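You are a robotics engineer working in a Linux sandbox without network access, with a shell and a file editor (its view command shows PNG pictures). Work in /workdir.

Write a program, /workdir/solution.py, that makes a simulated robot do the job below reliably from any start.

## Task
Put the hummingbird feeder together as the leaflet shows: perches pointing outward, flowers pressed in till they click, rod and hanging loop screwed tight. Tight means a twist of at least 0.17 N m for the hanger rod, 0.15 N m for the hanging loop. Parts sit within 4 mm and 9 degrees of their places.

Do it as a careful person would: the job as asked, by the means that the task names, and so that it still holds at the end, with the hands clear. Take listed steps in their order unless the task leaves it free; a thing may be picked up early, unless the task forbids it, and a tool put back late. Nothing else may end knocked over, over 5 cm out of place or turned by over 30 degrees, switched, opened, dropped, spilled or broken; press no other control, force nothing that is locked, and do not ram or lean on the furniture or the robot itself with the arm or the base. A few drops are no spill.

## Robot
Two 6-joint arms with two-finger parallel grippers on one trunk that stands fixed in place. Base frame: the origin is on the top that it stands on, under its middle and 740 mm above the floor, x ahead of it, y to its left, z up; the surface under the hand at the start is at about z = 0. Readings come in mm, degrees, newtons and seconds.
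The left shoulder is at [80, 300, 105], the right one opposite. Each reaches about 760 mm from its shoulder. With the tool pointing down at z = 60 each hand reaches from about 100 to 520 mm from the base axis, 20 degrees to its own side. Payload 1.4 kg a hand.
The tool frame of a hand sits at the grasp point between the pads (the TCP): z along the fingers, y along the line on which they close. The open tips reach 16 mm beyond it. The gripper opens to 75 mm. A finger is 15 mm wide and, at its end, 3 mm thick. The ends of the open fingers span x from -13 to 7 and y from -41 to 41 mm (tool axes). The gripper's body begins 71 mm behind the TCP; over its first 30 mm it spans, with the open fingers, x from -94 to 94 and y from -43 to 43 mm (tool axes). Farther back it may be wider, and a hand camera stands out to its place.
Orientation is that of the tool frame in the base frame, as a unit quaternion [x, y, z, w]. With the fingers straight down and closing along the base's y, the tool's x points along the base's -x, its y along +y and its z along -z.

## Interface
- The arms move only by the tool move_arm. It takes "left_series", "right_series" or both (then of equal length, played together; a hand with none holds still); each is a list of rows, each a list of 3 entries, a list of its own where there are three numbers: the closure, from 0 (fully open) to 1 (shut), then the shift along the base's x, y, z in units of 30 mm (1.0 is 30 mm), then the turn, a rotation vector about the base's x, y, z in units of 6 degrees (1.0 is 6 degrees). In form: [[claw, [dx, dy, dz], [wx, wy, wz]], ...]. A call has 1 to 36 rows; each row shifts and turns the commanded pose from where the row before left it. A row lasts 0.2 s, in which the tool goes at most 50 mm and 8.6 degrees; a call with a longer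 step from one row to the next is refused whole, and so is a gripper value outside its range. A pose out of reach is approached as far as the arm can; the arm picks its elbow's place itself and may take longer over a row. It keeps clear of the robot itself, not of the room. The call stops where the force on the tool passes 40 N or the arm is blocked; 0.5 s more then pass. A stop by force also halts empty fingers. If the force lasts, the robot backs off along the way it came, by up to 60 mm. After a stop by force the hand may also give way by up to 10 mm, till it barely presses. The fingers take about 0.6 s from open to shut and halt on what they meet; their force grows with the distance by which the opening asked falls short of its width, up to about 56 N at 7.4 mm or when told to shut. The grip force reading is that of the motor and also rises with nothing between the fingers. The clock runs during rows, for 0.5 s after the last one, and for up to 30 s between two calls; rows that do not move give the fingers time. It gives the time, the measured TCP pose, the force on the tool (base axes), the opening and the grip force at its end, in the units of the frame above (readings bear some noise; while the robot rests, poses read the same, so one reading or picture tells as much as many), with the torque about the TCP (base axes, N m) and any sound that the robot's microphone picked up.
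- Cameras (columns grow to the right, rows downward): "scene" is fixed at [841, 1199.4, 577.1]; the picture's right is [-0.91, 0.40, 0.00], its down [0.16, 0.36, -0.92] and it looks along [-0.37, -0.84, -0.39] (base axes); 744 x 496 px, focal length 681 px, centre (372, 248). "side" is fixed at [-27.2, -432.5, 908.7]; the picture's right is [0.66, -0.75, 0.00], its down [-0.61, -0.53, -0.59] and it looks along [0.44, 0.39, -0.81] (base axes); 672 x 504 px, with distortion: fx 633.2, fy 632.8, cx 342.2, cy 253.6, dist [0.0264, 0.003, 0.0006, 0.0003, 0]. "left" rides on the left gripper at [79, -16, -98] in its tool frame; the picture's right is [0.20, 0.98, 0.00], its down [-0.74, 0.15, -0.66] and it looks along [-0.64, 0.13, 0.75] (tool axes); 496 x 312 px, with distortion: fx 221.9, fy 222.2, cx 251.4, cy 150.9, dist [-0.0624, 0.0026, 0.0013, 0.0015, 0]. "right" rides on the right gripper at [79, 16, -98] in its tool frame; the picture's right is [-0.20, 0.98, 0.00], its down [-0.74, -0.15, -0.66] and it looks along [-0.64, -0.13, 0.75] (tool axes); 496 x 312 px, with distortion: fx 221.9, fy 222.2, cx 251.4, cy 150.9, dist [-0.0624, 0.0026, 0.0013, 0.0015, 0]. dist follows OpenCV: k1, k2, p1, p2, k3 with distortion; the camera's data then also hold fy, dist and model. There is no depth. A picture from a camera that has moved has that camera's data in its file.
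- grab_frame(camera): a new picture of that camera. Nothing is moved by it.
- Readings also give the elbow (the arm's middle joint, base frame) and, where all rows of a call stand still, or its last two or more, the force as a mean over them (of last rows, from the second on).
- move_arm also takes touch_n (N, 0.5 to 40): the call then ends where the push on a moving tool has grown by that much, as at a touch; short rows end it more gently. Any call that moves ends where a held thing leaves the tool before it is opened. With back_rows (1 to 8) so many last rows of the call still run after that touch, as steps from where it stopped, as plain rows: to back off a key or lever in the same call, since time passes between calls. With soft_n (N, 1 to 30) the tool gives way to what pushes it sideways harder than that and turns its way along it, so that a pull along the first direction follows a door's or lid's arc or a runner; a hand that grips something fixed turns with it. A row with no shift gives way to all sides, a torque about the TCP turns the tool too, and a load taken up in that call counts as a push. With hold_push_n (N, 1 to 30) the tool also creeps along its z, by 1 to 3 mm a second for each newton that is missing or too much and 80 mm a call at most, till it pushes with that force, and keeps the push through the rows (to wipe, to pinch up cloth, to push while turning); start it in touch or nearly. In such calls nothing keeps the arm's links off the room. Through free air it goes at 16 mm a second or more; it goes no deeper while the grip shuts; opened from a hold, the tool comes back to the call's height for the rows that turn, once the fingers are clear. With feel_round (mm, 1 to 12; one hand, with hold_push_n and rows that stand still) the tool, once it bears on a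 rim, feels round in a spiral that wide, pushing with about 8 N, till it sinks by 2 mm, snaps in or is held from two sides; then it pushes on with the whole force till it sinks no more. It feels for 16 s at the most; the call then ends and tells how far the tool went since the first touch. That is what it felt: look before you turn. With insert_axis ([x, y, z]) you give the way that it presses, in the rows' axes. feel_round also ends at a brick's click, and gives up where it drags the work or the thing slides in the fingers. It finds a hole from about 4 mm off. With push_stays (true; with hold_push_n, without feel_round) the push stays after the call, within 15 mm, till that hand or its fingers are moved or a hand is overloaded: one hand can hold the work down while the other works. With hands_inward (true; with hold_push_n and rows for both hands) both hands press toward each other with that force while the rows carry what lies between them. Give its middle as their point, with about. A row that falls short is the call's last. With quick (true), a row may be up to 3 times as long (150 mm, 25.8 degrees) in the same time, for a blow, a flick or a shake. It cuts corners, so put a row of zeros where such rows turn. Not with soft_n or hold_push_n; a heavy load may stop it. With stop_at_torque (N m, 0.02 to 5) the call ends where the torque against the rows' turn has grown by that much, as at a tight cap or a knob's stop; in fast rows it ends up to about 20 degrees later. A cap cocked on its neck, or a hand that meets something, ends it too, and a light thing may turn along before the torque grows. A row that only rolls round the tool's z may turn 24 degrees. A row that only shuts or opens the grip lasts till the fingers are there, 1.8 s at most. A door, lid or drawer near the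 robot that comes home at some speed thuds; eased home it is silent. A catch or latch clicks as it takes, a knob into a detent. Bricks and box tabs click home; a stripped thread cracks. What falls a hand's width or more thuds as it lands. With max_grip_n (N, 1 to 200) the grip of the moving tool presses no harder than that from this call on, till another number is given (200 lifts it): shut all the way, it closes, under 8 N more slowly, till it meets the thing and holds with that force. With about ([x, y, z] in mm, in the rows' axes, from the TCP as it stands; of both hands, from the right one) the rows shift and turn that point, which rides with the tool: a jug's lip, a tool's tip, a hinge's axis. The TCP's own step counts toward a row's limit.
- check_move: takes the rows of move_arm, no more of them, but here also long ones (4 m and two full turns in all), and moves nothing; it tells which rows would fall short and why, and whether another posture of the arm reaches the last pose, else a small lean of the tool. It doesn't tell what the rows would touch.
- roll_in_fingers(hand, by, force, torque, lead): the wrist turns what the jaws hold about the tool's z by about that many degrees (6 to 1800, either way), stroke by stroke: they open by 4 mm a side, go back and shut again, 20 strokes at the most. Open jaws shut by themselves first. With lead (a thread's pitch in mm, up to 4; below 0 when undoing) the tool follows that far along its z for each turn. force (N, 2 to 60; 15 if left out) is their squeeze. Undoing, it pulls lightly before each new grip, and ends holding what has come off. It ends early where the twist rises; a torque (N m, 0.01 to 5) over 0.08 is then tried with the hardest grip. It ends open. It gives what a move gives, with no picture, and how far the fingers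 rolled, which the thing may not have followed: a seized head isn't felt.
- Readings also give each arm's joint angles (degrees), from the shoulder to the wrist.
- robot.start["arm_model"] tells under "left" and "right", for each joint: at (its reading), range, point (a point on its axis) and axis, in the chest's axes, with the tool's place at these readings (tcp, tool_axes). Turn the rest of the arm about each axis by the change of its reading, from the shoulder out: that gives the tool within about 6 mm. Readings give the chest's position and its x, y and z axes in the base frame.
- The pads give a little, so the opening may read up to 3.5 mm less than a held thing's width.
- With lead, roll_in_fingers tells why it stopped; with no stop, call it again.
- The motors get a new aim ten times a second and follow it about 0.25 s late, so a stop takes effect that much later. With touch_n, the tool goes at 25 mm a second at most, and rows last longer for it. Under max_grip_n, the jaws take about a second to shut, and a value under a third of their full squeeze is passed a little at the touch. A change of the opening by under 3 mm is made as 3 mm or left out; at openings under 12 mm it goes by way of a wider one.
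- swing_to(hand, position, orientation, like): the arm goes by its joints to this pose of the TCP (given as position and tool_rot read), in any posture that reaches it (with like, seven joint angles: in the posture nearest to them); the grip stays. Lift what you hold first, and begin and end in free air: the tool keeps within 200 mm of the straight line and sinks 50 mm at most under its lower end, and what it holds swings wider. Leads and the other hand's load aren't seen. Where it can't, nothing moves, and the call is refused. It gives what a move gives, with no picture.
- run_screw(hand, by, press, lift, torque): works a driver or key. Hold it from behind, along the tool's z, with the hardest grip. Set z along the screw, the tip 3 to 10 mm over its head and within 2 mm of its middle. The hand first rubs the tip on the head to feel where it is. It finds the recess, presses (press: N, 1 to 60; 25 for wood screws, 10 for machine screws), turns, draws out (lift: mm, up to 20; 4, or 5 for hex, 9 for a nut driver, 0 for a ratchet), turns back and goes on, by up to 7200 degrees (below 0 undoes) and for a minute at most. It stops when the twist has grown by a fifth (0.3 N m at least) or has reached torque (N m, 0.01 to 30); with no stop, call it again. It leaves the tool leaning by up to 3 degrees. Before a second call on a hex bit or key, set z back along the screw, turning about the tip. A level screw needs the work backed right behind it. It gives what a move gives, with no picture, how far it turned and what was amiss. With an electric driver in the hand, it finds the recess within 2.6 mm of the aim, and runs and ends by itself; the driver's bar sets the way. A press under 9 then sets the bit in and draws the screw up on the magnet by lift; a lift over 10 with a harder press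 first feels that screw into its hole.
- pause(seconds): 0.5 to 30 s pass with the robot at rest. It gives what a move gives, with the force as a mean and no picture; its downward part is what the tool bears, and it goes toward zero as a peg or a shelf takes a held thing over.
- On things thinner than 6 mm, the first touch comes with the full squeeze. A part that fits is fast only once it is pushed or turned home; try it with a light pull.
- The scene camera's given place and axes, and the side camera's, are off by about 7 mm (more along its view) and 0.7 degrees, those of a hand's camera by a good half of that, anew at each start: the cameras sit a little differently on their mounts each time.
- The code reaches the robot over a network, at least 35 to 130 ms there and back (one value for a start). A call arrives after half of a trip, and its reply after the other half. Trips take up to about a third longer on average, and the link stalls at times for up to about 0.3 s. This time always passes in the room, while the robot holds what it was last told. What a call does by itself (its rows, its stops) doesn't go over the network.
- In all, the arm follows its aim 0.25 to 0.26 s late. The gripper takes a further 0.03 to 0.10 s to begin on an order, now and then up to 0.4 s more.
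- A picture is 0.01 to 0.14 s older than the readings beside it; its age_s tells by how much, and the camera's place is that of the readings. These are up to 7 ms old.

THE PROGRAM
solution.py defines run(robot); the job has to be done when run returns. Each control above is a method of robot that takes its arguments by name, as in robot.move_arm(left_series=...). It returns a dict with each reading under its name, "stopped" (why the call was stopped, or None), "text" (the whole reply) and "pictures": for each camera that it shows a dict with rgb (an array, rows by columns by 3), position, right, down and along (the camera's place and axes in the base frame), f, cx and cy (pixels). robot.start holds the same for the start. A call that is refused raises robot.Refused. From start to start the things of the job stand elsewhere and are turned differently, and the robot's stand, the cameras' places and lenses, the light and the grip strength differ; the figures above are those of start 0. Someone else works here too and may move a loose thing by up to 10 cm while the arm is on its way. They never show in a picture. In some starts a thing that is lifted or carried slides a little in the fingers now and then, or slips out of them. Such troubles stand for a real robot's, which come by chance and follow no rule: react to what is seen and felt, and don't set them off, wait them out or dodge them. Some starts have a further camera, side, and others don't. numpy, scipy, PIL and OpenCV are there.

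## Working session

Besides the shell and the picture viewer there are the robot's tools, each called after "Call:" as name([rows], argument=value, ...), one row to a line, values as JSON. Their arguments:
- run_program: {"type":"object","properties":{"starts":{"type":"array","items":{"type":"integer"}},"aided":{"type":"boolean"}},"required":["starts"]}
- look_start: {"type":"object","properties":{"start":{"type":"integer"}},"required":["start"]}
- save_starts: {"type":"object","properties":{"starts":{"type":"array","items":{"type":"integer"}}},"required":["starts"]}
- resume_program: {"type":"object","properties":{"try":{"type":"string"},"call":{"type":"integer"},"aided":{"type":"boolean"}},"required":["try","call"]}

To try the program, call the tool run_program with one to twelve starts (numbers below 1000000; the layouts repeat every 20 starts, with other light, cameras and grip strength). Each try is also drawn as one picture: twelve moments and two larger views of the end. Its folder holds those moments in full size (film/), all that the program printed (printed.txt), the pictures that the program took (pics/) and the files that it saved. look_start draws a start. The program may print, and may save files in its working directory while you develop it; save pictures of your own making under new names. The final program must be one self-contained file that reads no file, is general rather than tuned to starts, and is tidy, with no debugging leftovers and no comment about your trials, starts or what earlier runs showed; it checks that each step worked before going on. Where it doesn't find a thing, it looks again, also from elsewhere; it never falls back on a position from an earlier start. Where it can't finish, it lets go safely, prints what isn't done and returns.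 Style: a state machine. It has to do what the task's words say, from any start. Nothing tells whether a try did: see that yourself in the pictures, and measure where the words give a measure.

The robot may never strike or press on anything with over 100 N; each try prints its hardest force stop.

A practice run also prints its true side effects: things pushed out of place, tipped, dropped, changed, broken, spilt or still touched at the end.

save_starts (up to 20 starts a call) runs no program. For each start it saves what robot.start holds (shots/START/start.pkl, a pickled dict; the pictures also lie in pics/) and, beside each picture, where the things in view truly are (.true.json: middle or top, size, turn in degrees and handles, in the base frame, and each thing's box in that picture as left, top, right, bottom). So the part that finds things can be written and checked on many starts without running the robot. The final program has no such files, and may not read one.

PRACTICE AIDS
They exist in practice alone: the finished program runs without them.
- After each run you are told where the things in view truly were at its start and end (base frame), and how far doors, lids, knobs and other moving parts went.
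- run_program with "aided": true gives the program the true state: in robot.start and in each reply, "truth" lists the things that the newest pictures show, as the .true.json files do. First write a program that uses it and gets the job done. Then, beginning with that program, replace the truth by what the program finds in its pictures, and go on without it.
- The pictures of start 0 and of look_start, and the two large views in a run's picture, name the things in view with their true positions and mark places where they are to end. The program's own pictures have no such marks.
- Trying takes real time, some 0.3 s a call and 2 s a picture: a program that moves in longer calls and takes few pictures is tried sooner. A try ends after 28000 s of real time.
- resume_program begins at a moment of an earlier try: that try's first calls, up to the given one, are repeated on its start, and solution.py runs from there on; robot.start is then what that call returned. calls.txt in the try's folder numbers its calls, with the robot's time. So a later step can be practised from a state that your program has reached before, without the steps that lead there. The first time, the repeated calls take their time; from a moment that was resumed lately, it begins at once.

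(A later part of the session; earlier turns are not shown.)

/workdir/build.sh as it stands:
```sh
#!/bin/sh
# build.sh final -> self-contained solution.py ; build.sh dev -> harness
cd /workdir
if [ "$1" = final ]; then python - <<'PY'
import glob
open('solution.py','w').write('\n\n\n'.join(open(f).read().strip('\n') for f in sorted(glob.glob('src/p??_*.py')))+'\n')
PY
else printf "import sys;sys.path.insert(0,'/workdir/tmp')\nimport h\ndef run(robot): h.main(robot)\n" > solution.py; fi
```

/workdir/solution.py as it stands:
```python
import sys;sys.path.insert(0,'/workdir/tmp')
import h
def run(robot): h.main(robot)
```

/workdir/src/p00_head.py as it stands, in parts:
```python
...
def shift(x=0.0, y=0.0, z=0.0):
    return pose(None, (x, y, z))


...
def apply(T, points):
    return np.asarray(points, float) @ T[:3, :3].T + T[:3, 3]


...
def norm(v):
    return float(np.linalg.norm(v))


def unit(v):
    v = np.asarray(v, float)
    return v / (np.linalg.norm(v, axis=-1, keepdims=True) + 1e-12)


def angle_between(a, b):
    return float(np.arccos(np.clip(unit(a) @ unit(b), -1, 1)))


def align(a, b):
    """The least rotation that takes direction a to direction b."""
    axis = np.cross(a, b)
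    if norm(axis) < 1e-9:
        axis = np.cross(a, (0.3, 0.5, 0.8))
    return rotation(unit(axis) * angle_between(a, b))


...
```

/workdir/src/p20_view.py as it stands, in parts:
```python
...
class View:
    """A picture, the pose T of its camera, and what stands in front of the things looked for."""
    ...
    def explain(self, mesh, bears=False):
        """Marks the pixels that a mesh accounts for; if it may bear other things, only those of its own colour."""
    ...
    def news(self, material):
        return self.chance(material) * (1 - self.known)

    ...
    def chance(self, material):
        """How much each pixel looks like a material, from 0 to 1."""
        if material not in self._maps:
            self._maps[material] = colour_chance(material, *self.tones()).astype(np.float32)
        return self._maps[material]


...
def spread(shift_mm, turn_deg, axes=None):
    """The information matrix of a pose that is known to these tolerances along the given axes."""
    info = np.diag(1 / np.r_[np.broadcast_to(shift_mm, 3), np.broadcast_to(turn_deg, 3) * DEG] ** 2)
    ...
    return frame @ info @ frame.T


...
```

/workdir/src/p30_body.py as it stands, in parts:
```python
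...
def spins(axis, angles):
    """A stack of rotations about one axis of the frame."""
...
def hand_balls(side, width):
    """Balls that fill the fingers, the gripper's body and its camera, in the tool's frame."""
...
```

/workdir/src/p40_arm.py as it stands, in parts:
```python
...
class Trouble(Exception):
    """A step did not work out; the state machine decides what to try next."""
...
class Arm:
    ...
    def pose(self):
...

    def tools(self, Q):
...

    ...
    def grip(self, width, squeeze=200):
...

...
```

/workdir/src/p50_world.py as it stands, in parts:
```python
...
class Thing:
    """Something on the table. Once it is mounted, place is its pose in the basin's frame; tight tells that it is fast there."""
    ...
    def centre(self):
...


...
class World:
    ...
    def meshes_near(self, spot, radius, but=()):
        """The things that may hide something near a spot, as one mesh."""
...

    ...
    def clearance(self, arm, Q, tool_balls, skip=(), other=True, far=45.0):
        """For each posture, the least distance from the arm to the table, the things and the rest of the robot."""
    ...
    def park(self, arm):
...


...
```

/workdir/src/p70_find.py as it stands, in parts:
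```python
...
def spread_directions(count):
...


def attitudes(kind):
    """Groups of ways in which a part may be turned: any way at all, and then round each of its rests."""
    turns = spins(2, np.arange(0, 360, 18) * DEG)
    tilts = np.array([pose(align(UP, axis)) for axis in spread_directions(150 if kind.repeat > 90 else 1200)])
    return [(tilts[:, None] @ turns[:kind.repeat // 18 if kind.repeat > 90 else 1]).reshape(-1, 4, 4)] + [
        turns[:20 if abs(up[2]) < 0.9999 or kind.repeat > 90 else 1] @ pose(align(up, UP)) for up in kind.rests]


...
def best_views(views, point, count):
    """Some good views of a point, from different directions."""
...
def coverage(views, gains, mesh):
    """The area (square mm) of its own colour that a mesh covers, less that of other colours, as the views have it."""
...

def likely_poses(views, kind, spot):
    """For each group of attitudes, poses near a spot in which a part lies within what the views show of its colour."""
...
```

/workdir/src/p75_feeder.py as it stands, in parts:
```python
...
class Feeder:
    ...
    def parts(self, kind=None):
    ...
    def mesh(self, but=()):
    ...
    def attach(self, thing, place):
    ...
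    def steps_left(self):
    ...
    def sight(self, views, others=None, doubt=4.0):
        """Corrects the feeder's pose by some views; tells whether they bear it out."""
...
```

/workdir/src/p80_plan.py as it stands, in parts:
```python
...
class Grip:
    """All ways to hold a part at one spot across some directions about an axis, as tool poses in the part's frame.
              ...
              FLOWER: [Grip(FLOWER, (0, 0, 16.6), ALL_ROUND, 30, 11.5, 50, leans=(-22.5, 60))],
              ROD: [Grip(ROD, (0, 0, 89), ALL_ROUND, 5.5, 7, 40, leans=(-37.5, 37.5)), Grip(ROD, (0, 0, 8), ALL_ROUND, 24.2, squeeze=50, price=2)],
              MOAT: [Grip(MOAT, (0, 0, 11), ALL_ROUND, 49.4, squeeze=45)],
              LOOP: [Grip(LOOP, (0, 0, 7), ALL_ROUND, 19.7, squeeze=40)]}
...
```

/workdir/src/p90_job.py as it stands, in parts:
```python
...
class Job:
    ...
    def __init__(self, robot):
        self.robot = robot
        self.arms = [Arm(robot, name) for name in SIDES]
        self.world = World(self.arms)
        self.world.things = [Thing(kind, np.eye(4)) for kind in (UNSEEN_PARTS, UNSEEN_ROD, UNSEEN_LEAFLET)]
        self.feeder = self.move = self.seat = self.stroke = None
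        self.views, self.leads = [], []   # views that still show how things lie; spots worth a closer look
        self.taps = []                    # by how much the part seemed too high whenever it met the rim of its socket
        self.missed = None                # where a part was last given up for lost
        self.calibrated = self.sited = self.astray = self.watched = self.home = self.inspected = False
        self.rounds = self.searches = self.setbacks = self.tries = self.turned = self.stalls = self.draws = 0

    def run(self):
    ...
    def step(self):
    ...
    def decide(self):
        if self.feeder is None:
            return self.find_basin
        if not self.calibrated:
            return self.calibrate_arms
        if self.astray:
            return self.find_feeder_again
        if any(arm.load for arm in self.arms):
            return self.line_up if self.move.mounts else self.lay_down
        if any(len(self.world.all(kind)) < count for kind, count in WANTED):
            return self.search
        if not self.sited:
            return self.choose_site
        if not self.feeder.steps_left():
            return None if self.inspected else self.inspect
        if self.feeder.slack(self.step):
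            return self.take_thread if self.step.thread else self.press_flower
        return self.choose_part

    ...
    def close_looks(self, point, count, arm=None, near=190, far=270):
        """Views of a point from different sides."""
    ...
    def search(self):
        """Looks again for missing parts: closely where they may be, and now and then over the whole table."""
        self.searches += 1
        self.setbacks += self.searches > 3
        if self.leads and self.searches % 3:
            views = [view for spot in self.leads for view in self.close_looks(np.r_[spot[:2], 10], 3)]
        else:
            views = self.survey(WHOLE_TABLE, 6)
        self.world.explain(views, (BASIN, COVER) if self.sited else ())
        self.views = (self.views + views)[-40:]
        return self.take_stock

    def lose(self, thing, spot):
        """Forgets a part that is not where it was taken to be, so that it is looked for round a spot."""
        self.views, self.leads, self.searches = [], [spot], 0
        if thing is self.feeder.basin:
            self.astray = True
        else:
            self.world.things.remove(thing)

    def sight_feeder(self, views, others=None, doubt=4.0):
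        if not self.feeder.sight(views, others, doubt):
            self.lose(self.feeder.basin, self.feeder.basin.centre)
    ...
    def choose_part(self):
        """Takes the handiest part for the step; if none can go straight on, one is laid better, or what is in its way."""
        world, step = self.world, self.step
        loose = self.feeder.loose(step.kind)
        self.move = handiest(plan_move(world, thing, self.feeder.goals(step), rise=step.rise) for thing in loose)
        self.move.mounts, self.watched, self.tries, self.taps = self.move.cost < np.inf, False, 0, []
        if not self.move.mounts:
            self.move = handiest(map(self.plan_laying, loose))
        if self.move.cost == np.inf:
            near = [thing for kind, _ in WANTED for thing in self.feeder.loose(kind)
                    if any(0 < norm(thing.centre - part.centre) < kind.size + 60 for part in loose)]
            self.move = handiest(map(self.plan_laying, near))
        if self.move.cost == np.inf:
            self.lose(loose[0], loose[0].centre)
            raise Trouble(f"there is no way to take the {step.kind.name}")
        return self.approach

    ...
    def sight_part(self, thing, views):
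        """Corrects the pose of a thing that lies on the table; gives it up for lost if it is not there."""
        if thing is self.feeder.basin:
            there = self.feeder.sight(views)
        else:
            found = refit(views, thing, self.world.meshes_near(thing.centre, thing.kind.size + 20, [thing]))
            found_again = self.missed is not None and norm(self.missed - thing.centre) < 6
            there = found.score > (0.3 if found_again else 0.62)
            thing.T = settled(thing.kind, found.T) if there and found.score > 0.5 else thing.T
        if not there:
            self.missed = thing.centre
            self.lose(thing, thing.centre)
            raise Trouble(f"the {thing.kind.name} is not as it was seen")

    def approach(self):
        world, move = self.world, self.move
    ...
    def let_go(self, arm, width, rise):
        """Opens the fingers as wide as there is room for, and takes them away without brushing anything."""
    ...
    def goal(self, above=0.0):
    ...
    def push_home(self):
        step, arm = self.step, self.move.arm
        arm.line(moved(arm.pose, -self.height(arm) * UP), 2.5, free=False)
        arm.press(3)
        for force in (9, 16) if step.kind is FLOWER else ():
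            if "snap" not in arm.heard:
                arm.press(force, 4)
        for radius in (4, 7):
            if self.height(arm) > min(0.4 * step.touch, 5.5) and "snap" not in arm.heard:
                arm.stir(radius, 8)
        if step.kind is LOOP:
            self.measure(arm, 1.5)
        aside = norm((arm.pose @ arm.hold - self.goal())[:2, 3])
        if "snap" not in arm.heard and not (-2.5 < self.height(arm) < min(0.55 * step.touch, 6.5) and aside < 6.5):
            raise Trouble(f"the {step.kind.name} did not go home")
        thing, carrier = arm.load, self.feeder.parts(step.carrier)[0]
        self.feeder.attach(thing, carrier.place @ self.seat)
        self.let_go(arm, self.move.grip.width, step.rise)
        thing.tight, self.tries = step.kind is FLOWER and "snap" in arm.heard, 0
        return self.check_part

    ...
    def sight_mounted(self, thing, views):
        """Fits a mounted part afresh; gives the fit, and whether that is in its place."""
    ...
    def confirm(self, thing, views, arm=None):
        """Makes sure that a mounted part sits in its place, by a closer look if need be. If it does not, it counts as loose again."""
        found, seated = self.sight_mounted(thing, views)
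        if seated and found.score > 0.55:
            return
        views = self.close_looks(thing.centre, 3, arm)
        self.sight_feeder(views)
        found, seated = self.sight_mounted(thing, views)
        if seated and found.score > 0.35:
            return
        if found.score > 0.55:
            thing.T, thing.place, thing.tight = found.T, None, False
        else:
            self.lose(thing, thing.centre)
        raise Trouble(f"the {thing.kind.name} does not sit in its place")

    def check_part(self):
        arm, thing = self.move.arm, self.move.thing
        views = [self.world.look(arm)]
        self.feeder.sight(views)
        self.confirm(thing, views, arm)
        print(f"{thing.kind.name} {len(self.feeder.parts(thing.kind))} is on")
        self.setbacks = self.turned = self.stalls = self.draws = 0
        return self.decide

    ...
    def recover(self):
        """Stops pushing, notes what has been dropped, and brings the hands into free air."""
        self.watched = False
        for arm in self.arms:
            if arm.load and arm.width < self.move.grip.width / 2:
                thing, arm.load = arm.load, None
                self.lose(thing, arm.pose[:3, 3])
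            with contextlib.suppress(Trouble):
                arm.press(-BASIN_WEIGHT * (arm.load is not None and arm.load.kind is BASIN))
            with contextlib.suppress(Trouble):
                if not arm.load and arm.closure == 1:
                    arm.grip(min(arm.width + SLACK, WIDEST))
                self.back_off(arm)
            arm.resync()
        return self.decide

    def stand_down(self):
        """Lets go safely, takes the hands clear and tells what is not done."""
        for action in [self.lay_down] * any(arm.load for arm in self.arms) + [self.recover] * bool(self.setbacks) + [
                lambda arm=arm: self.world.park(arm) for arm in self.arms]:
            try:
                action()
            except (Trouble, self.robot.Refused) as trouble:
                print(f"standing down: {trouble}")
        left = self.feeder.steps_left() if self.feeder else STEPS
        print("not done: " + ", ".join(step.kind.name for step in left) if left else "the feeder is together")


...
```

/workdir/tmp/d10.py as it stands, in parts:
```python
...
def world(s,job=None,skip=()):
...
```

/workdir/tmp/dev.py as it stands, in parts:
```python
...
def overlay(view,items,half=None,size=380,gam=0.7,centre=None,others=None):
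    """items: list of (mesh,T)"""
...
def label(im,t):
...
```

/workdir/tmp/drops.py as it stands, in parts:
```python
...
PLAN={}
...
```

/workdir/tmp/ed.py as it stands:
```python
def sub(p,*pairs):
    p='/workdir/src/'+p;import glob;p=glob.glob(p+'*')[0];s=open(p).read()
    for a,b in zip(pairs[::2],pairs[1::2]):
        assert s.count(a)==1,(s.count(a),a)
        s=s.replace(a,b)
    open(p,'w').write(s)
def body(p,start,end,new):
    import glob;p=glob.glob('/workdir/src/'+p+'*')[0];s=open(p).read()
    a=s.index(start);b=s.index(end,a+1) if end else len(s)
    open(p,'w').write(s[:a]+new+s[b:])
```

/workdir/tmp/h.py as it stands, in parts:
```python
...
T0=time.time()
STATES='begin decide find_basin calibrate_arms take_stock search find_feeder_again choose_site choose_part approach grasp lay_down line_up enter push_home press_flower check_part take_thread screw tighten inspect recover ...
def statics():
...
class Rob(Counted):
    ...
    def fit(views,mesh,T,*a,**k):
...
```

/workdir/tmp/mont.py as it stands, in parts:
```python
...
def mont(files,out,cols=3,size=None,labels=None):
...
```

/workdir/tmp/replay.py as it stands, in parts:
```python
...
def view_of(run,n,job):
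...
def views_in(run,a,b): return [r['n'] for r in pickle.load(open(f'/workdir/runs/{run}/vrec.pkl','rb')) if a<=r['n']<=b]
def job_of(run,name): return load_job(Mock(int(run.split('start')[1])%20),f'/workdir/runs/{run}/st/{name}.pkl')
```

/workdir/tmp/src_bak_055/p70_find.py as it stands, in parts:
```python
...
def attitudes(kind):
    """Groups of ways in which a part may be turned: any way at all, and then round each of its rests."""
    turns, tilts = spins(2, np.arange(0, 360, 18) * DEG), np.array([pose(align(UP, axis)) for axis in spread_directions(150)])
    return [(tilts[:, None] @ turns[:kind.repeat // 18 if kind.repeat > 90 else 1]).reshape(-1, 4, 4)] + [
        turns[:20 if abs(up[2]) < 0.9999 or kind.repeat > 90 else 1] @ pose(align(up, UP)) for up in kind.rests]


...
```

```bash
cd /workdir/tmp && cat > s26.py <<'E'
from replay import *
import dev
run='055_start101';V=[]
for s,n1 in (('575_search',582),('582_search',588),('588_search',617)):
    job=job_of(run,s);W=job.world;new=[view_of(run,n,job) for n in views_in(run,int(s[:3])+1,n1)];W.explain(new,(BASIN,COVER));V+=new
spot=np.array([468.,-312]);kind=ROD;others=W.meshes_near(spot,80)
true=pose(align(UP,unit([0.21,-0.52,0.83])));true[:3,3]=np.array([480,-338,64.])-true[:3,:3]@ROD.centre
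for VV in (V[:3],V):
    B=best_views(VV,np.r_[spot,12],6);print([v.n for v in B])
    G=likely_poses(B,kind,spot);B=B[:4]
    gains=[(v.chance(kind.material)-0.4)/0.6*v.clear*(1-v.known) for v in B]
    print('true cov',coverage(B,gains,kind.mesh.at(true)),'fit',fit(B,kind.mesh,true,spread(6,12),others,reach=4,most=160).score)
    for k,T in enumerate(G[0][:100]):
        a=angle_between(T[:3,2],true[:3,2])/DEG
        if k<5 or a<10: print(k,apply(T,kind.centre).round(),T[:3,2].round(2),round(a),round(coverage(B,gains,kind.mesh.at(T))))
ims=[]
for v in B:
    ims.append(label(overlay(v,[(ROD.mesh,true)],size=330),v.n))
for v in B:
    w=View.__new__(View);w.__dict__.update(v.__dict__);w.rgb=np.dstack([255*v.news(BRASS)*v.clear,255*v.news(BRASS),100*(1-v.clear)]);ims.append(overlay(w,[(ROD.mesh,true)],size=330))
mont(ims,'o.png',4)
E
python s26.py
```

```text
[577, 579, 582]
true cov 182.35797423014196 fit 0.11250709449804824
0 [ 463. -330.   67.] [-0.08 -0.39  0.92] 19 331
1 [ 463. -326.   68.] [ 0.   -0.34  0.94] 17 335
2 [ 463. -326.   59.] [-0.1  -0.28  0.95] 24 328
3 [ 459. -326.   67.] [-0.19 -0.31  0.93] 27 344
4 [ 459. -330.   75.] [-0.04 -0.47  0.88] 15 269
46 [ 459. -330.   75.] [ 0.13 -0.48  0.87] 6 247
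87 [ 459. -330.   76.] [ 0.21 -0.4   0.89] 8 201
96 [ 459. -335.   73.] [ 0.11 -0.57  0.81] 7 186
[577, 584, 579, 588, 582, 586]
true cov 149.60862196294744 fit 0.13136621895514547
0 [ 463. -330.   67.] [-0.08 -0.39  0.92] 19 329
1 [ 459. -326.   54.] [-0.19 -0.31  0.93] 27 284
2 [ 454. -326.   53.] [-0.29 -0.3   0.91] 32 319
3 [ 454. -321.   54.] [-0.26 -0.2   0.94] 34 345
4 [ 463. -326.   54.] [-0.1  -0.28  0.95] 24 307
38 [ 468. -330.   66.] [ 0.13 -0.48  0.87] 6 269
45 [ 473. -330.   66.] [ 0.21 -0.4   0.89] 8 268
93 [ 468. -335.   64.] [ 0.11 -0.57  0.81] 7 268
```

View /workdir/tmp/o.png

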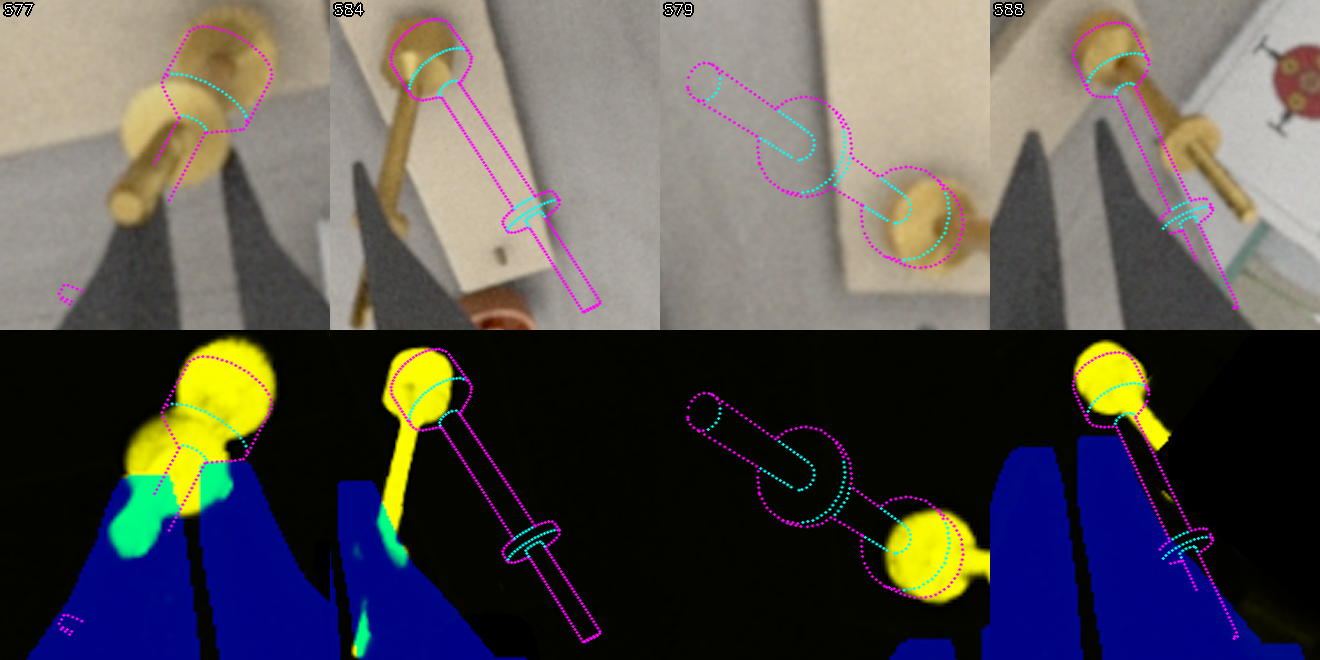

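```bash
cd /workdir/tmp && cat >> s26.py <<'E'
up=shift(470,-310,12)
for VV in (V[:3],V):
    B=best_views(VV,np.r_[spot,12],6);G=likely_poses(B,kind,spot);B=B[:4]
    gains=[(v.chance(kind.material)-0.4)/0.6*v.clear*(1-v.known) for v in B]
    f=fit(B,kind.mesh,up,spread(6,12),others,reach=4,most=160);print('up cov',coverage(B,gains,kind.mesh.at(f.T)),'fit',f.score,f.T[:3,3])
    print([(apply(T,kind.centre).round(),T[:3,2].round(2)) for T in G[1]])
job=job_of(run,'588_search');job.world.things.append(Thing(ROD,up));job.world.things=job.world.things[-1:]
R=[r for r in pickle.load(open(f'/workdir/runs/{run}/vrec.pkl','rb')) if 564<r['n']<625]
for r in R:
    a=[a for a in job.arms if a.side==r['side']][0];print(r['n'],a.name,job.world.clearance(a,(r['bent']+a.offsets)[None],hand_balls(a.side,r['opening']),other=False).round(),a.tools(r['bent']+a.offsets)[0][:3,3].round())
E
python s26.py | tail -32
```

```text
2 [ 454. -326.   53.] [-0.29 -0.3   0.91] 32 319
3 [ 454. -321.   54.] [-0.26 -0.2   0.94] 34 345
4 [ 463. -326.   54.] [-0.1  -0.28  0.95] 24 307
38 [ 468. -330.   66.] [ 0.13 -0.48  0.87] 6 269
45 [ 473. -330.   66.] [ 0.21 -0.4   0.89] 8 268
93 [ 468. -335.   64.] [ 0.11 -0.57  0.81] 7 268
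up cov 193.87494065228134 fit 0.1893741916333753 [ 465.63 -310.39   15.99]
[(array([ 463., -317.,   53.]), array([0., 0., 1.]))]
up cov 241.3049831345887 fit 0.14483558156139353 [ 467.28 -311.06   16.67]
[(array([ 468., -312.,   67.]), array([0., 0., 1.]))]
567 right [5.] [ 465. -309.  125.]
577 right [2.] [ 444. -311.   95.]
579 right [7.] [ 451. -319.  120.]
582 right [45.] [ 434. -236.  113.]
584 right [16.] [ 438. -305.  109.]
586 right [45.] [ 452. -397.  154.]
588 right [45.] [ 406. -375.   94.]
591 left [45.] [342. 436. 179.]
593 left [45.] [368.  96. 144.]
596 left [45.] [361. 424. 133.]
598 left [45.] [339. 358. 196.]
600 left [45.] [276.  97. 208.]
603 left [45.] [ 250. -170.  188.]
606 right [45.] [ 306. -506.  217.]
608 right [29.] [ 425. -466.  134.]
610 right [45.] [ 341. -265.  150.]
613 right [45.] [ 334. -236.  198.]
615 right [41.] [ 401. -160.  163.]
617 right [45.] [274. 151. 230.]
619 right [-1.] [ 454. -311.  108.]
621 right [18.] [ 446. -340.  110.]
623 right [13.] [ 474. -351.  106.]
```

```bash
cd /workdir && python tmp/brief.py 055_start102 | tail -14 | cut -c1-420; sed -n '/^def vantages/,/^def handy/p' src/p60*; awk '/^choose_part call 49[0-9]/,/^search call 54/' runs/055_start102/log.txt | cut -c1-170 | grep -v "^    fit" | head -70
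```

```text
354 flower r mount w30 c2.1 t14/14: Lhhh[4.3] p3=2.2 p9=2.3 p16=2.5h P10 <snap> P16
401 flower l lay w30 c44.7 t45/45: S
427 flower l mount w30 c7.5 t47/44: Lhh[5.6] p3=0.5 p9=-0.4 p16=0.6h <snap> P10
469 rod r mount w5.5 c1.6 t22/22: L <thud> LETGO rod 0.5 [ 351. -100.  230.] [([455.0, -31.0, 10.0], 93)] !!(let go on purpose @480) R S
495 rod l lay w24.2 c31.5 t25/41:
500 rod l mount w24.2 c20.0 t29/67: L S
524 rod l lay w24.2 c46.5 t13/12: S
546 rod r mount w24.2 c8.2 t33/60: L S
573 rod r mount w24.2 c9.5 t32/60: Lhh[7.7]hh[7.2] L S
618 rod l lay w24.2 c30.6 t26/37: !!(no free way for the left arm @629) R S
646 rod l mount w24.2 c14.7 t32/59: L !!(the feeder is not where it was @656) R FF Lhhh[10.6]h[10.3] LWhh[2.4] p3=2.4 Tsssssssssssssssssssssssssssssssssssssssss| 67:-0.02 62:0.05 56:0.24 51:0.25 45:0.33 39:0.45 33:0.35 {rod-basin 200 loop-rod 42 basin 35}
944 moat r mount w49.4 c1.9 t22/21: LWh[27.0] p3=-0.5
973 loop r mount w19.7 c7.1 t42/59:
977 loop r mount w19.7 c6.8 t41/59: LWh[7.9]h[8.4]h[4.0] p3=0.4 Tsssssss| T 22:-0.02 17:0.08 12:0.26 6:0.26 1:0.31 -5:0.40 -11:0.40 {rod-basin 190 loop-rod 304 basin 35} I end call 1090 t 2342 cpu 99 wall 2360 mem 483
def vantages(world, arm, point, near, far, count=500, room=25.0, steepest=55, seed=0):
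    """Postures, drawn at random, from which the hand's camera sees a point between the open fingers."""
    random = np.random.default_rng(seed)
    lean, toward, roll = random.uniform(0, 1, (3, count)) * [[steepest * DEG], [2 * np.pi], [2 * np.pi]]
    tools = spins(2, toward) @ spins(1, lean) @ spins(2, roll) @ pose(DOWNWARD)
    seen = np.c_[random.uniform(-0.12, 0.12, count), random.uniform(-0.38, -0.25, count), np.ones(count)]
    seen = apply(arm.mount, seen * random.uniform(near, far, (count, 1)))
    tools[:, :3, 3] = point - np.einsum("nij,nj->ni", tools[:, :3, :3], seen)
    eyes = (tools @ arm.mount)[:, :3, 3]
    Q = arm.reach(tools)
    Q = Q[(arm.room(Q) > 6) & (np.abs(Q[:, 4]) < 62 * DEG) & (unit(eyes - point)[:, 2] > 0.5)]
    return Q[world.clearance(arm, Q, arm.balls()) >= room] if len(Q) else Q


def finger_shadow(arm):
    """The pixels of a hand's camera that its own open gripper covers, with a margin."""
    view = View(arm.robot.start["pictures"][arm.name], stated_mount(arm.side))
    return view, cv2.dilate(view.silhouette(gripper_mesh(WIDEST)), np.ones((17, 17), np.uint8)) > 0


def lookouts(world, arm, spots, count, seed=0):
    """High postures from which the hand's camera gets several good looks at each of some spots."""
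    random = np.random.default_rng(seed)
    Q = random.uniform(np.array([-75, -40, 25, 20, -70, -112]) * DEG, np.array([75, 60, 120, 82, 70, 112]) * DEG, (12000, 6))
    cameras = arm.tools(Q) @ arm.mount
    Q = Q[(cameras[:, 2, 2] < -0.72) & (np.abs(cameras[:, 2, 3] - 340) < 110) & (arm.room(Q) > 5)][:500]
    Q = Q[world.clearance(arm, Q, arm.balls()) >= 35]
    view, shadow = finger_shadow(arm)
    quality = []
    for camera in arm.tools(Q) @ arm.mount:
        P = apply(inv(camera), spots)
        pixels, sight = view.pixels(P), spots - camera[:3, 3]
        seen = view.inside(pixels, 18) & (P[:, 2] > 0.6 * np.linalg.norm(P, axis=1))
        seen[seen] = ~shadow[tuple(pixels[seen, ::-1].astype(int).T)]
        quality.append(seen * np.minimum(330 / np.linalg.norm(P, axis=1), 1) ** 2 * np.clip(-2.5 * unit(sight)[:, 2] - 0.8, 0, 1))
    chosen, wanted = [], np.ones(len(spots))
    while len(chosen) < min(count, len(Q)):
        apart = np.min([np.linalg.norm(Q - q, axis=1) for q in chosen] + [np.ones(len(Q))], 0)
        best = int(np.argmax(quality @ wanted * apart))
        chosen.append(Q[best])
        wanted = wanted * (1 - 0.7 * quality[best])
    return tour(arm.q, chosen)


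def tour(start, postures):
    """Postures in a handy order."""
    order, left = [start], list(postures)
    while left:
        order.append(left.pop(int(np.abs((np.array(left) - order[-1]) * LEVERS).sum(1).argmin())))
    return order[1:]


def varied(Q, start, count):
    """Some of the postures, far apart from each other, in a handy order."""
    weights, chosen = np.array([1, 1, 1, 1.5, 1.5, 0.6]), [Q[np.linalg.norm(Q - Q.mean(0), axis=1).argmin()]]
    while len(chosen) < min(count, len(Q)):
        chosen.append(Q[np.linalg.norm((Q[:, None] - chosen) * weights, axis=2).min(1).argmax()])
    return tour(start, chosen)


def handy(arm, Q, point, count):
choose_part call 495 t 1077
  plan rod [454. -32.  11.] [-0.86 -0.5  -0.09] left lay w 24.2 cost 31.5 tilts 25 41 to [502. 319.   8.]
approach call 495 t 1077
   grip 75 -> 75.0 g 0.0
choose_part call 500 t 1096
  plan rod [454. -33.  10.] [-0.85 -0.52 -0.05] left mount w 24.2 cost 20.0 tilts 29 67 to [268.  -9.  60.]
approach call 500 t 1096
   grip 75 -> 75.0 g 0.0
grasp call 504 t 1108
   grip 36 -> 36.0 g 0.1
   line err [-1.4  0.4 -1.6] F [ 5.  -2.3  0.2] 
   line err [-3.3  1.9  2.5] F [ 3.9 -2.   1. ] 
   nod to 12.3 at 14.2 F [-0.3  0.6  2.6] 
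   grip 0 -> 22.9 g 45.8
   line err [ 0.5  1.2 -5.9] F [-1.6  0.9 -1.6] 
line_up call 512 t 1120
lay_down call 512 t 1120
   line err [-4.4 -0.4 -2. ] F [-1.4 -0.5  2.4] 
   nod to 0.0 at -0.5 F [ 0.2 -0.2 -1.1] 
   grip 48 -> 48.0 g 0.0
  truth [534.0, 361.0, 10.0] -68.0 93 mine [504.4 347.3  50.5] 
search call 518 t 1136
take_stock call 524 t 1146
  stock [] leads []
choose_part call 524 t 1146
  plan rod [533. 361.  10.] [ 0.99  0.12 -0.06] left lay w 24.2 cost 46.5 tilts 13 12 to [ 98. 163.  14.]
approach call 524 t 1146
   grip 75 -> 75.0 g 0.1
grasp call 527 t 1154
   grip 36 -> 36.0 g 0.1
   line err [ 0.6  0.8 -1.5] F [0.1 0.2 1.3] 
   line err [-0.3 -0.4 -0.4] F [-0.4 -0.7  1.2] 
   grip 0 -> 22.9 g 45.4
   line err [-2.3 -0.9 -5.1] F [ 0.1 -0.1 -2.8] 
lay_down call 534 t 1165
   line err [-0.5  0.9 -1.1] F [0.4 0.1 0.3] 
   nod to 0.0 at 0.3 F [ 0.3 -0.1 -0.4] 
   grip 48 -> 47.9 g 0.0
  truth [146.0, 143.0, 10.0] -116.0 93 mine [143.7 136.8  10.4] 
search call 540 t 1181
```

```bash
cd /workdir/tmp && python - <<'E'
from ed import *
sub('p70','''    turns = spins(2, np.arange(0, 360, 18) * DEG)
    tilts = np.array([pose(align(UP, axis)) for axis in spread_directions(150 if kind.repeat > 90 else 1200)])
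''','''    turns, tilts = spins(2, np.arange(0, 360, 18) * DEG), np.array([pose(align(UP, axis)) for axis in spread_directions(150)])
''')
sub('p80','''              ROD: [Grip(ROD, (0, 0, 89), ALL_ROUND, 5.5, 7, 40, leans=(-37.5, 37.5)), Grip(ROD, (0, 0, 8), ALL_ROUND, 24.2, squeeze=50, price=2)],
''','''              ROD: [Grip(ROD, (0, 0, 89), ALL_ROUND, 5.5, 7, 40, leans=(-37.5, 37.5)), Grip(ROD, (0, 0, 8), ALL_ROUND, 24.2, squeeze=50, price=2),
                    Grip(ROD, (0, 0, 42), ALL_ROUND, 7.5, 8, 45, price=2.5)],
''')
sub('p90','''        self.feeder = self.move = self.seat = self.stroke = None
''','''        self.feeder = self.move = self.seat = self.stroke = self.lost = None
''','''            return self.find_feeder_again
        if any(arm.load''','''            return self.find_feeder_again
        if self.lost:
            return self.stand_back
        if any(arm.load''',
'''        self.views = (self.views + views)[-40:]
''','''        self.views = (self.views + views)[-40:] if self.searches % 4 else views
''','''        """Forgets a part that is not where it was taken to be, so that it is looked for round a spot."""''','''        """Notes that a thing is not where it was taken to be, so that it is looked for round a spot."""''',
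'''        else:
            self.world.things.remove(thing)

''','''        else:
            self.lost = thing

    def stand_back(self):
        """Takes the hands away from a lost part. Unless it has fallen right into its seat, they keep out of where it may be."""
        thing = self.lost
        with contextlib.suppress(Trouble):
            for arm in self.arms:
                self.world.park(arm)
                arm.grip(WIDEST)
            if thing.place is not None:
                views = self.close_looks(thing.centre, 3, self.move.arm)
                self.feeder.sight(views)
                found, seated = self.sight_mounted(thing, views)
                if seated and found.score > 0.55:
                    self.lost = None
                    return self.check_part
        self.world.things.remove(thing)
        self.world.things += [Thing(kind, np.eye(4)) for kind in [UNSEEN_PARTS] + [UNSEEN_ROD] * (thing.kind is ROD)]
        self.lost = None
        return self.decide

''','''        self.move.mounts, self.watched, self.tries, self.taps = self.move.cost < np.inf, False, 0, []
''','''        self.move.mounts, self.seat, self.watched, self.tries, self.taps = self.move.cost < np.inf, None, False, 0, []
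''','''        thing, carrier = arm.load, self.feeder.parts(step.carrier)[0]
        self.feeder.attach(thing, carrier.place @ self.seat)
        self.let_go(arm, self.move.grip.width, step.rise)
        thing.tight, self.tries = step.kind is FLOWER and "snap" in arm.heard, 0
''','''        self.feeder.attach(arm.load, inv(self.feeder.T) @ self.goal())
        self.let_go(arm, self.move.grip.width, step.rise)
        self.move.thing.tight = step.kind is FLOWER and "snap" in arm.heard
''','''        self.setbacks = self.turned = self.stalls = self.draws = 0
        return''','''        self.setbacks = self.tries = self.turned = self.stalls = self.draws = 0
        return''','''                thing, arm.load = arm.load, None
                self.lose(thing, arm.pose[:3, 3])
''','''                if self.seat is not None and norm((arm.pose - self.goal())[:2, 3]) < 70:
                    self.feeder.attach(arm.load, inv(self.feeder.T) @ self.goal())
                self.lose(arm.load, arm.pose[:3, 3])
                arm.load = None
''','''        else:
            self.lose(thing, thing.centre)
        raise Trouble(f"the {thing.kind.name} does not sit in its place")''','''        else:
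            self.lose(thing, thing.centre)
        thing.place, thing.tight = None, False
        raise Trouble(f"the {thing.kind.name} does not sit in its place")''','''            thing.T, thing.place, thing.tight = found.T, None, False
''','''            thing.T = found.T
''')
sub('p90','''        left = self.feeder.steps_left() if self.feeder else STEPS
''','''        if self.lost:
            self.world.things.remove(self.lost)
        left = self.feeder.steps_left() if self.feeder else STEPS
''')
E
sed -i "s/take_stock search find_feeder_again/take_stock search stand_back find_feeder_again/" h.py; cat brief.py | head -50
cat > s27.py <<'E'
from replay import *
def show(job):
    t=time.time()
    try: job.choose_part()
    except Trouble as e: print(e);return
    m=job.move
    print(m.thing.kind.name,m.thing.centre.round(),m.thing.T[2,:3].round(2),m.arm.name,'mount' if m.mounts else 'lay','w',m.grip.width,'cost %.1f'%m.cost,'tilts %d %d'%tuple(np.arccos(-(T@m.tool)[2,2])/DEG for T in (m.thing.T,m.goal)),'to',m.goal[:3,3].round(),m.goal[2,:3].round(2),'%.0fs'%(time.time()-t))
if __name__=='__main__':
  for a in '055_start103:575 055_start102:469 055_start102:495 055_start102:500 055_start102:524 055_start102:546 055_start102:618 055_start102:646 055_start101:708'.split():
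    run,n=a.split(':');show(job_of(run,n+'_choose_part'))
E
python s27.py
```

```text
import sys,re
# compact story of a log
for d in sys.argv[1:]:
    print('==',d);line='';hov=0
    for l in open(f'/workdir/runs/{d}/log.txt'):
        w=l.split()
        if not w: continue
        if w[0]=='plan':
            print(line);m=re.search(r'(left|right) (mount|lay) w ([\d.]+) cost ([\d.inf]+) tilts (\d+) (\d+)',l);line='%s %s %s %s w%s c%s t%s/%s:'%(call,w[1],m[1][0],m[2],m[3],m[4],m[5],m[6])
        elif l[0]!=' ' and len(w)>2 and w[1]=='call':
            call=w[2];st=w[0]
            if st in('search','line_up','find_feeder_again','recover','inspect'): line+=' '+{'search':'S','line_up':'L','find_feeder_again':'FF','recover':'R','inspect':'I'}[st]
            if st=='screw': line+='s'
            if st=='take_thread': line+=' T'
            if st=='end': line+=' '+l.strip()
        elif w[0]=='cross' and st=='line_up': line+='W'
        elif w[0]=='press' and st=='press_flower' and w[1]!='0': line+=' P%s'%w[1]
        elif w[0]=='hover': line+='h'
        elif w[0]=='nod' and st=='enter': line+='[%s]'%w[-1]
        elif w[0]=='stir': line+='~%s'%w[-1]
        elif w[0]=='press' and st=='push_home' and w[1]!='0': line+=' p%s=%s'%(w[1],w[-1])
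        elif w[0]=='heard': line+=' <%s>'%' '.join(w[1:])
        elif w[0]=='TROUBLE': line+=' !!(%s @%s)'%(' '.join(w[1:])[:90],call)
        elif w[0]=='truth' and st=='tighten': line+=' {%s}'%l[l.find('rod-basin'):].strip()
        elif w[0]=='swing' and st=='tighten': line+=' %s:%s'%(w[4],w[w.index('Mz')+1])
        elif w[0]=='STOP' and st in('screw','tighten'): line+='|'
        elif w[0]=='LETGO': line+=' '+l.strip()
        elif w[0]=='Traceback': line+=' TRACEBACK'
    print(line)
rod [ 94. -37.  10.] [ 0.97  0.22 -0.05] left mount w 7.5 cost 23.7 tilts 21 74 to [339. -44.  60.] [0. 0. 1.] 0s
rod [ 420. -261.   66.] [-0. -0.  1.] right mount w 5.5 cost 1.6 tilts 22 22 to [268.  -9.  60.] [0. 0. 1.] 0s
rod [454. -32.  11.] [-0.86 -0.5  -0.09] left mount w 7.5 cost 10.7 tilts 31 67 to [268.  -9.  60.] [-0. -0.  1.] 0s
rod [454. -33.  10.] [-0.85 -0.52 -0.05] left mount w 24.2 cost 20.0 tilts 29 67 to [268.  -9.  60.] [0. 0. 1.] 0s
rod [533. 361.  10.] [ 0.99  0.12 -0.06] left lay w 24.2 cost 46.5 tilts 13 12 to [ 98. 163.  14.] [ 1.    0.   -0.05] 2s
rod [146. 143.  10.] [ 0.99  0.11 -0.05] right mount w 7.5 cost 7.5 tilts 26 67 to [268.  -9.  60.] [-0.  0.  1.] 0s
rod [ 238. -156.   10.] [ 0.99  0.16 -0.05] left mount w 7.5 cost 7.7 tilts 26 67 to [267. -11.  59.] [ 0. -0.  1.] 0s
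rod [126. 102.  11.] [ 1.    0.07 -0.04] left mount w 24.2 cost 14.7 tilts 32 59 to [267. -11.  59.] [ 0. -0.  1.] 0s
rod [ 480. -338.   64.] [-0.24  0.51  0.83] right mount w 24.2 cost 5.0 tilts 6 37 to [250. -29.  61.] [0. 0. 1.] 0s
```

```bash
cd /workdir/tmp && python - <<'E'
from ed import *
sub('p90','''if self.seat is not None and norm(''','''if self.move.mounts and self.seat is not None and norm(''')
E
cat >> drops.py <<'E'
PLAN.update({
 107:dict(rod=0.6,perch=1.0,flower=1.0),
 108:dict(rod=30,moat=70,loop=70),
})
E
cd /workdir && ./build.sh dev
```

```text
(no output)
```

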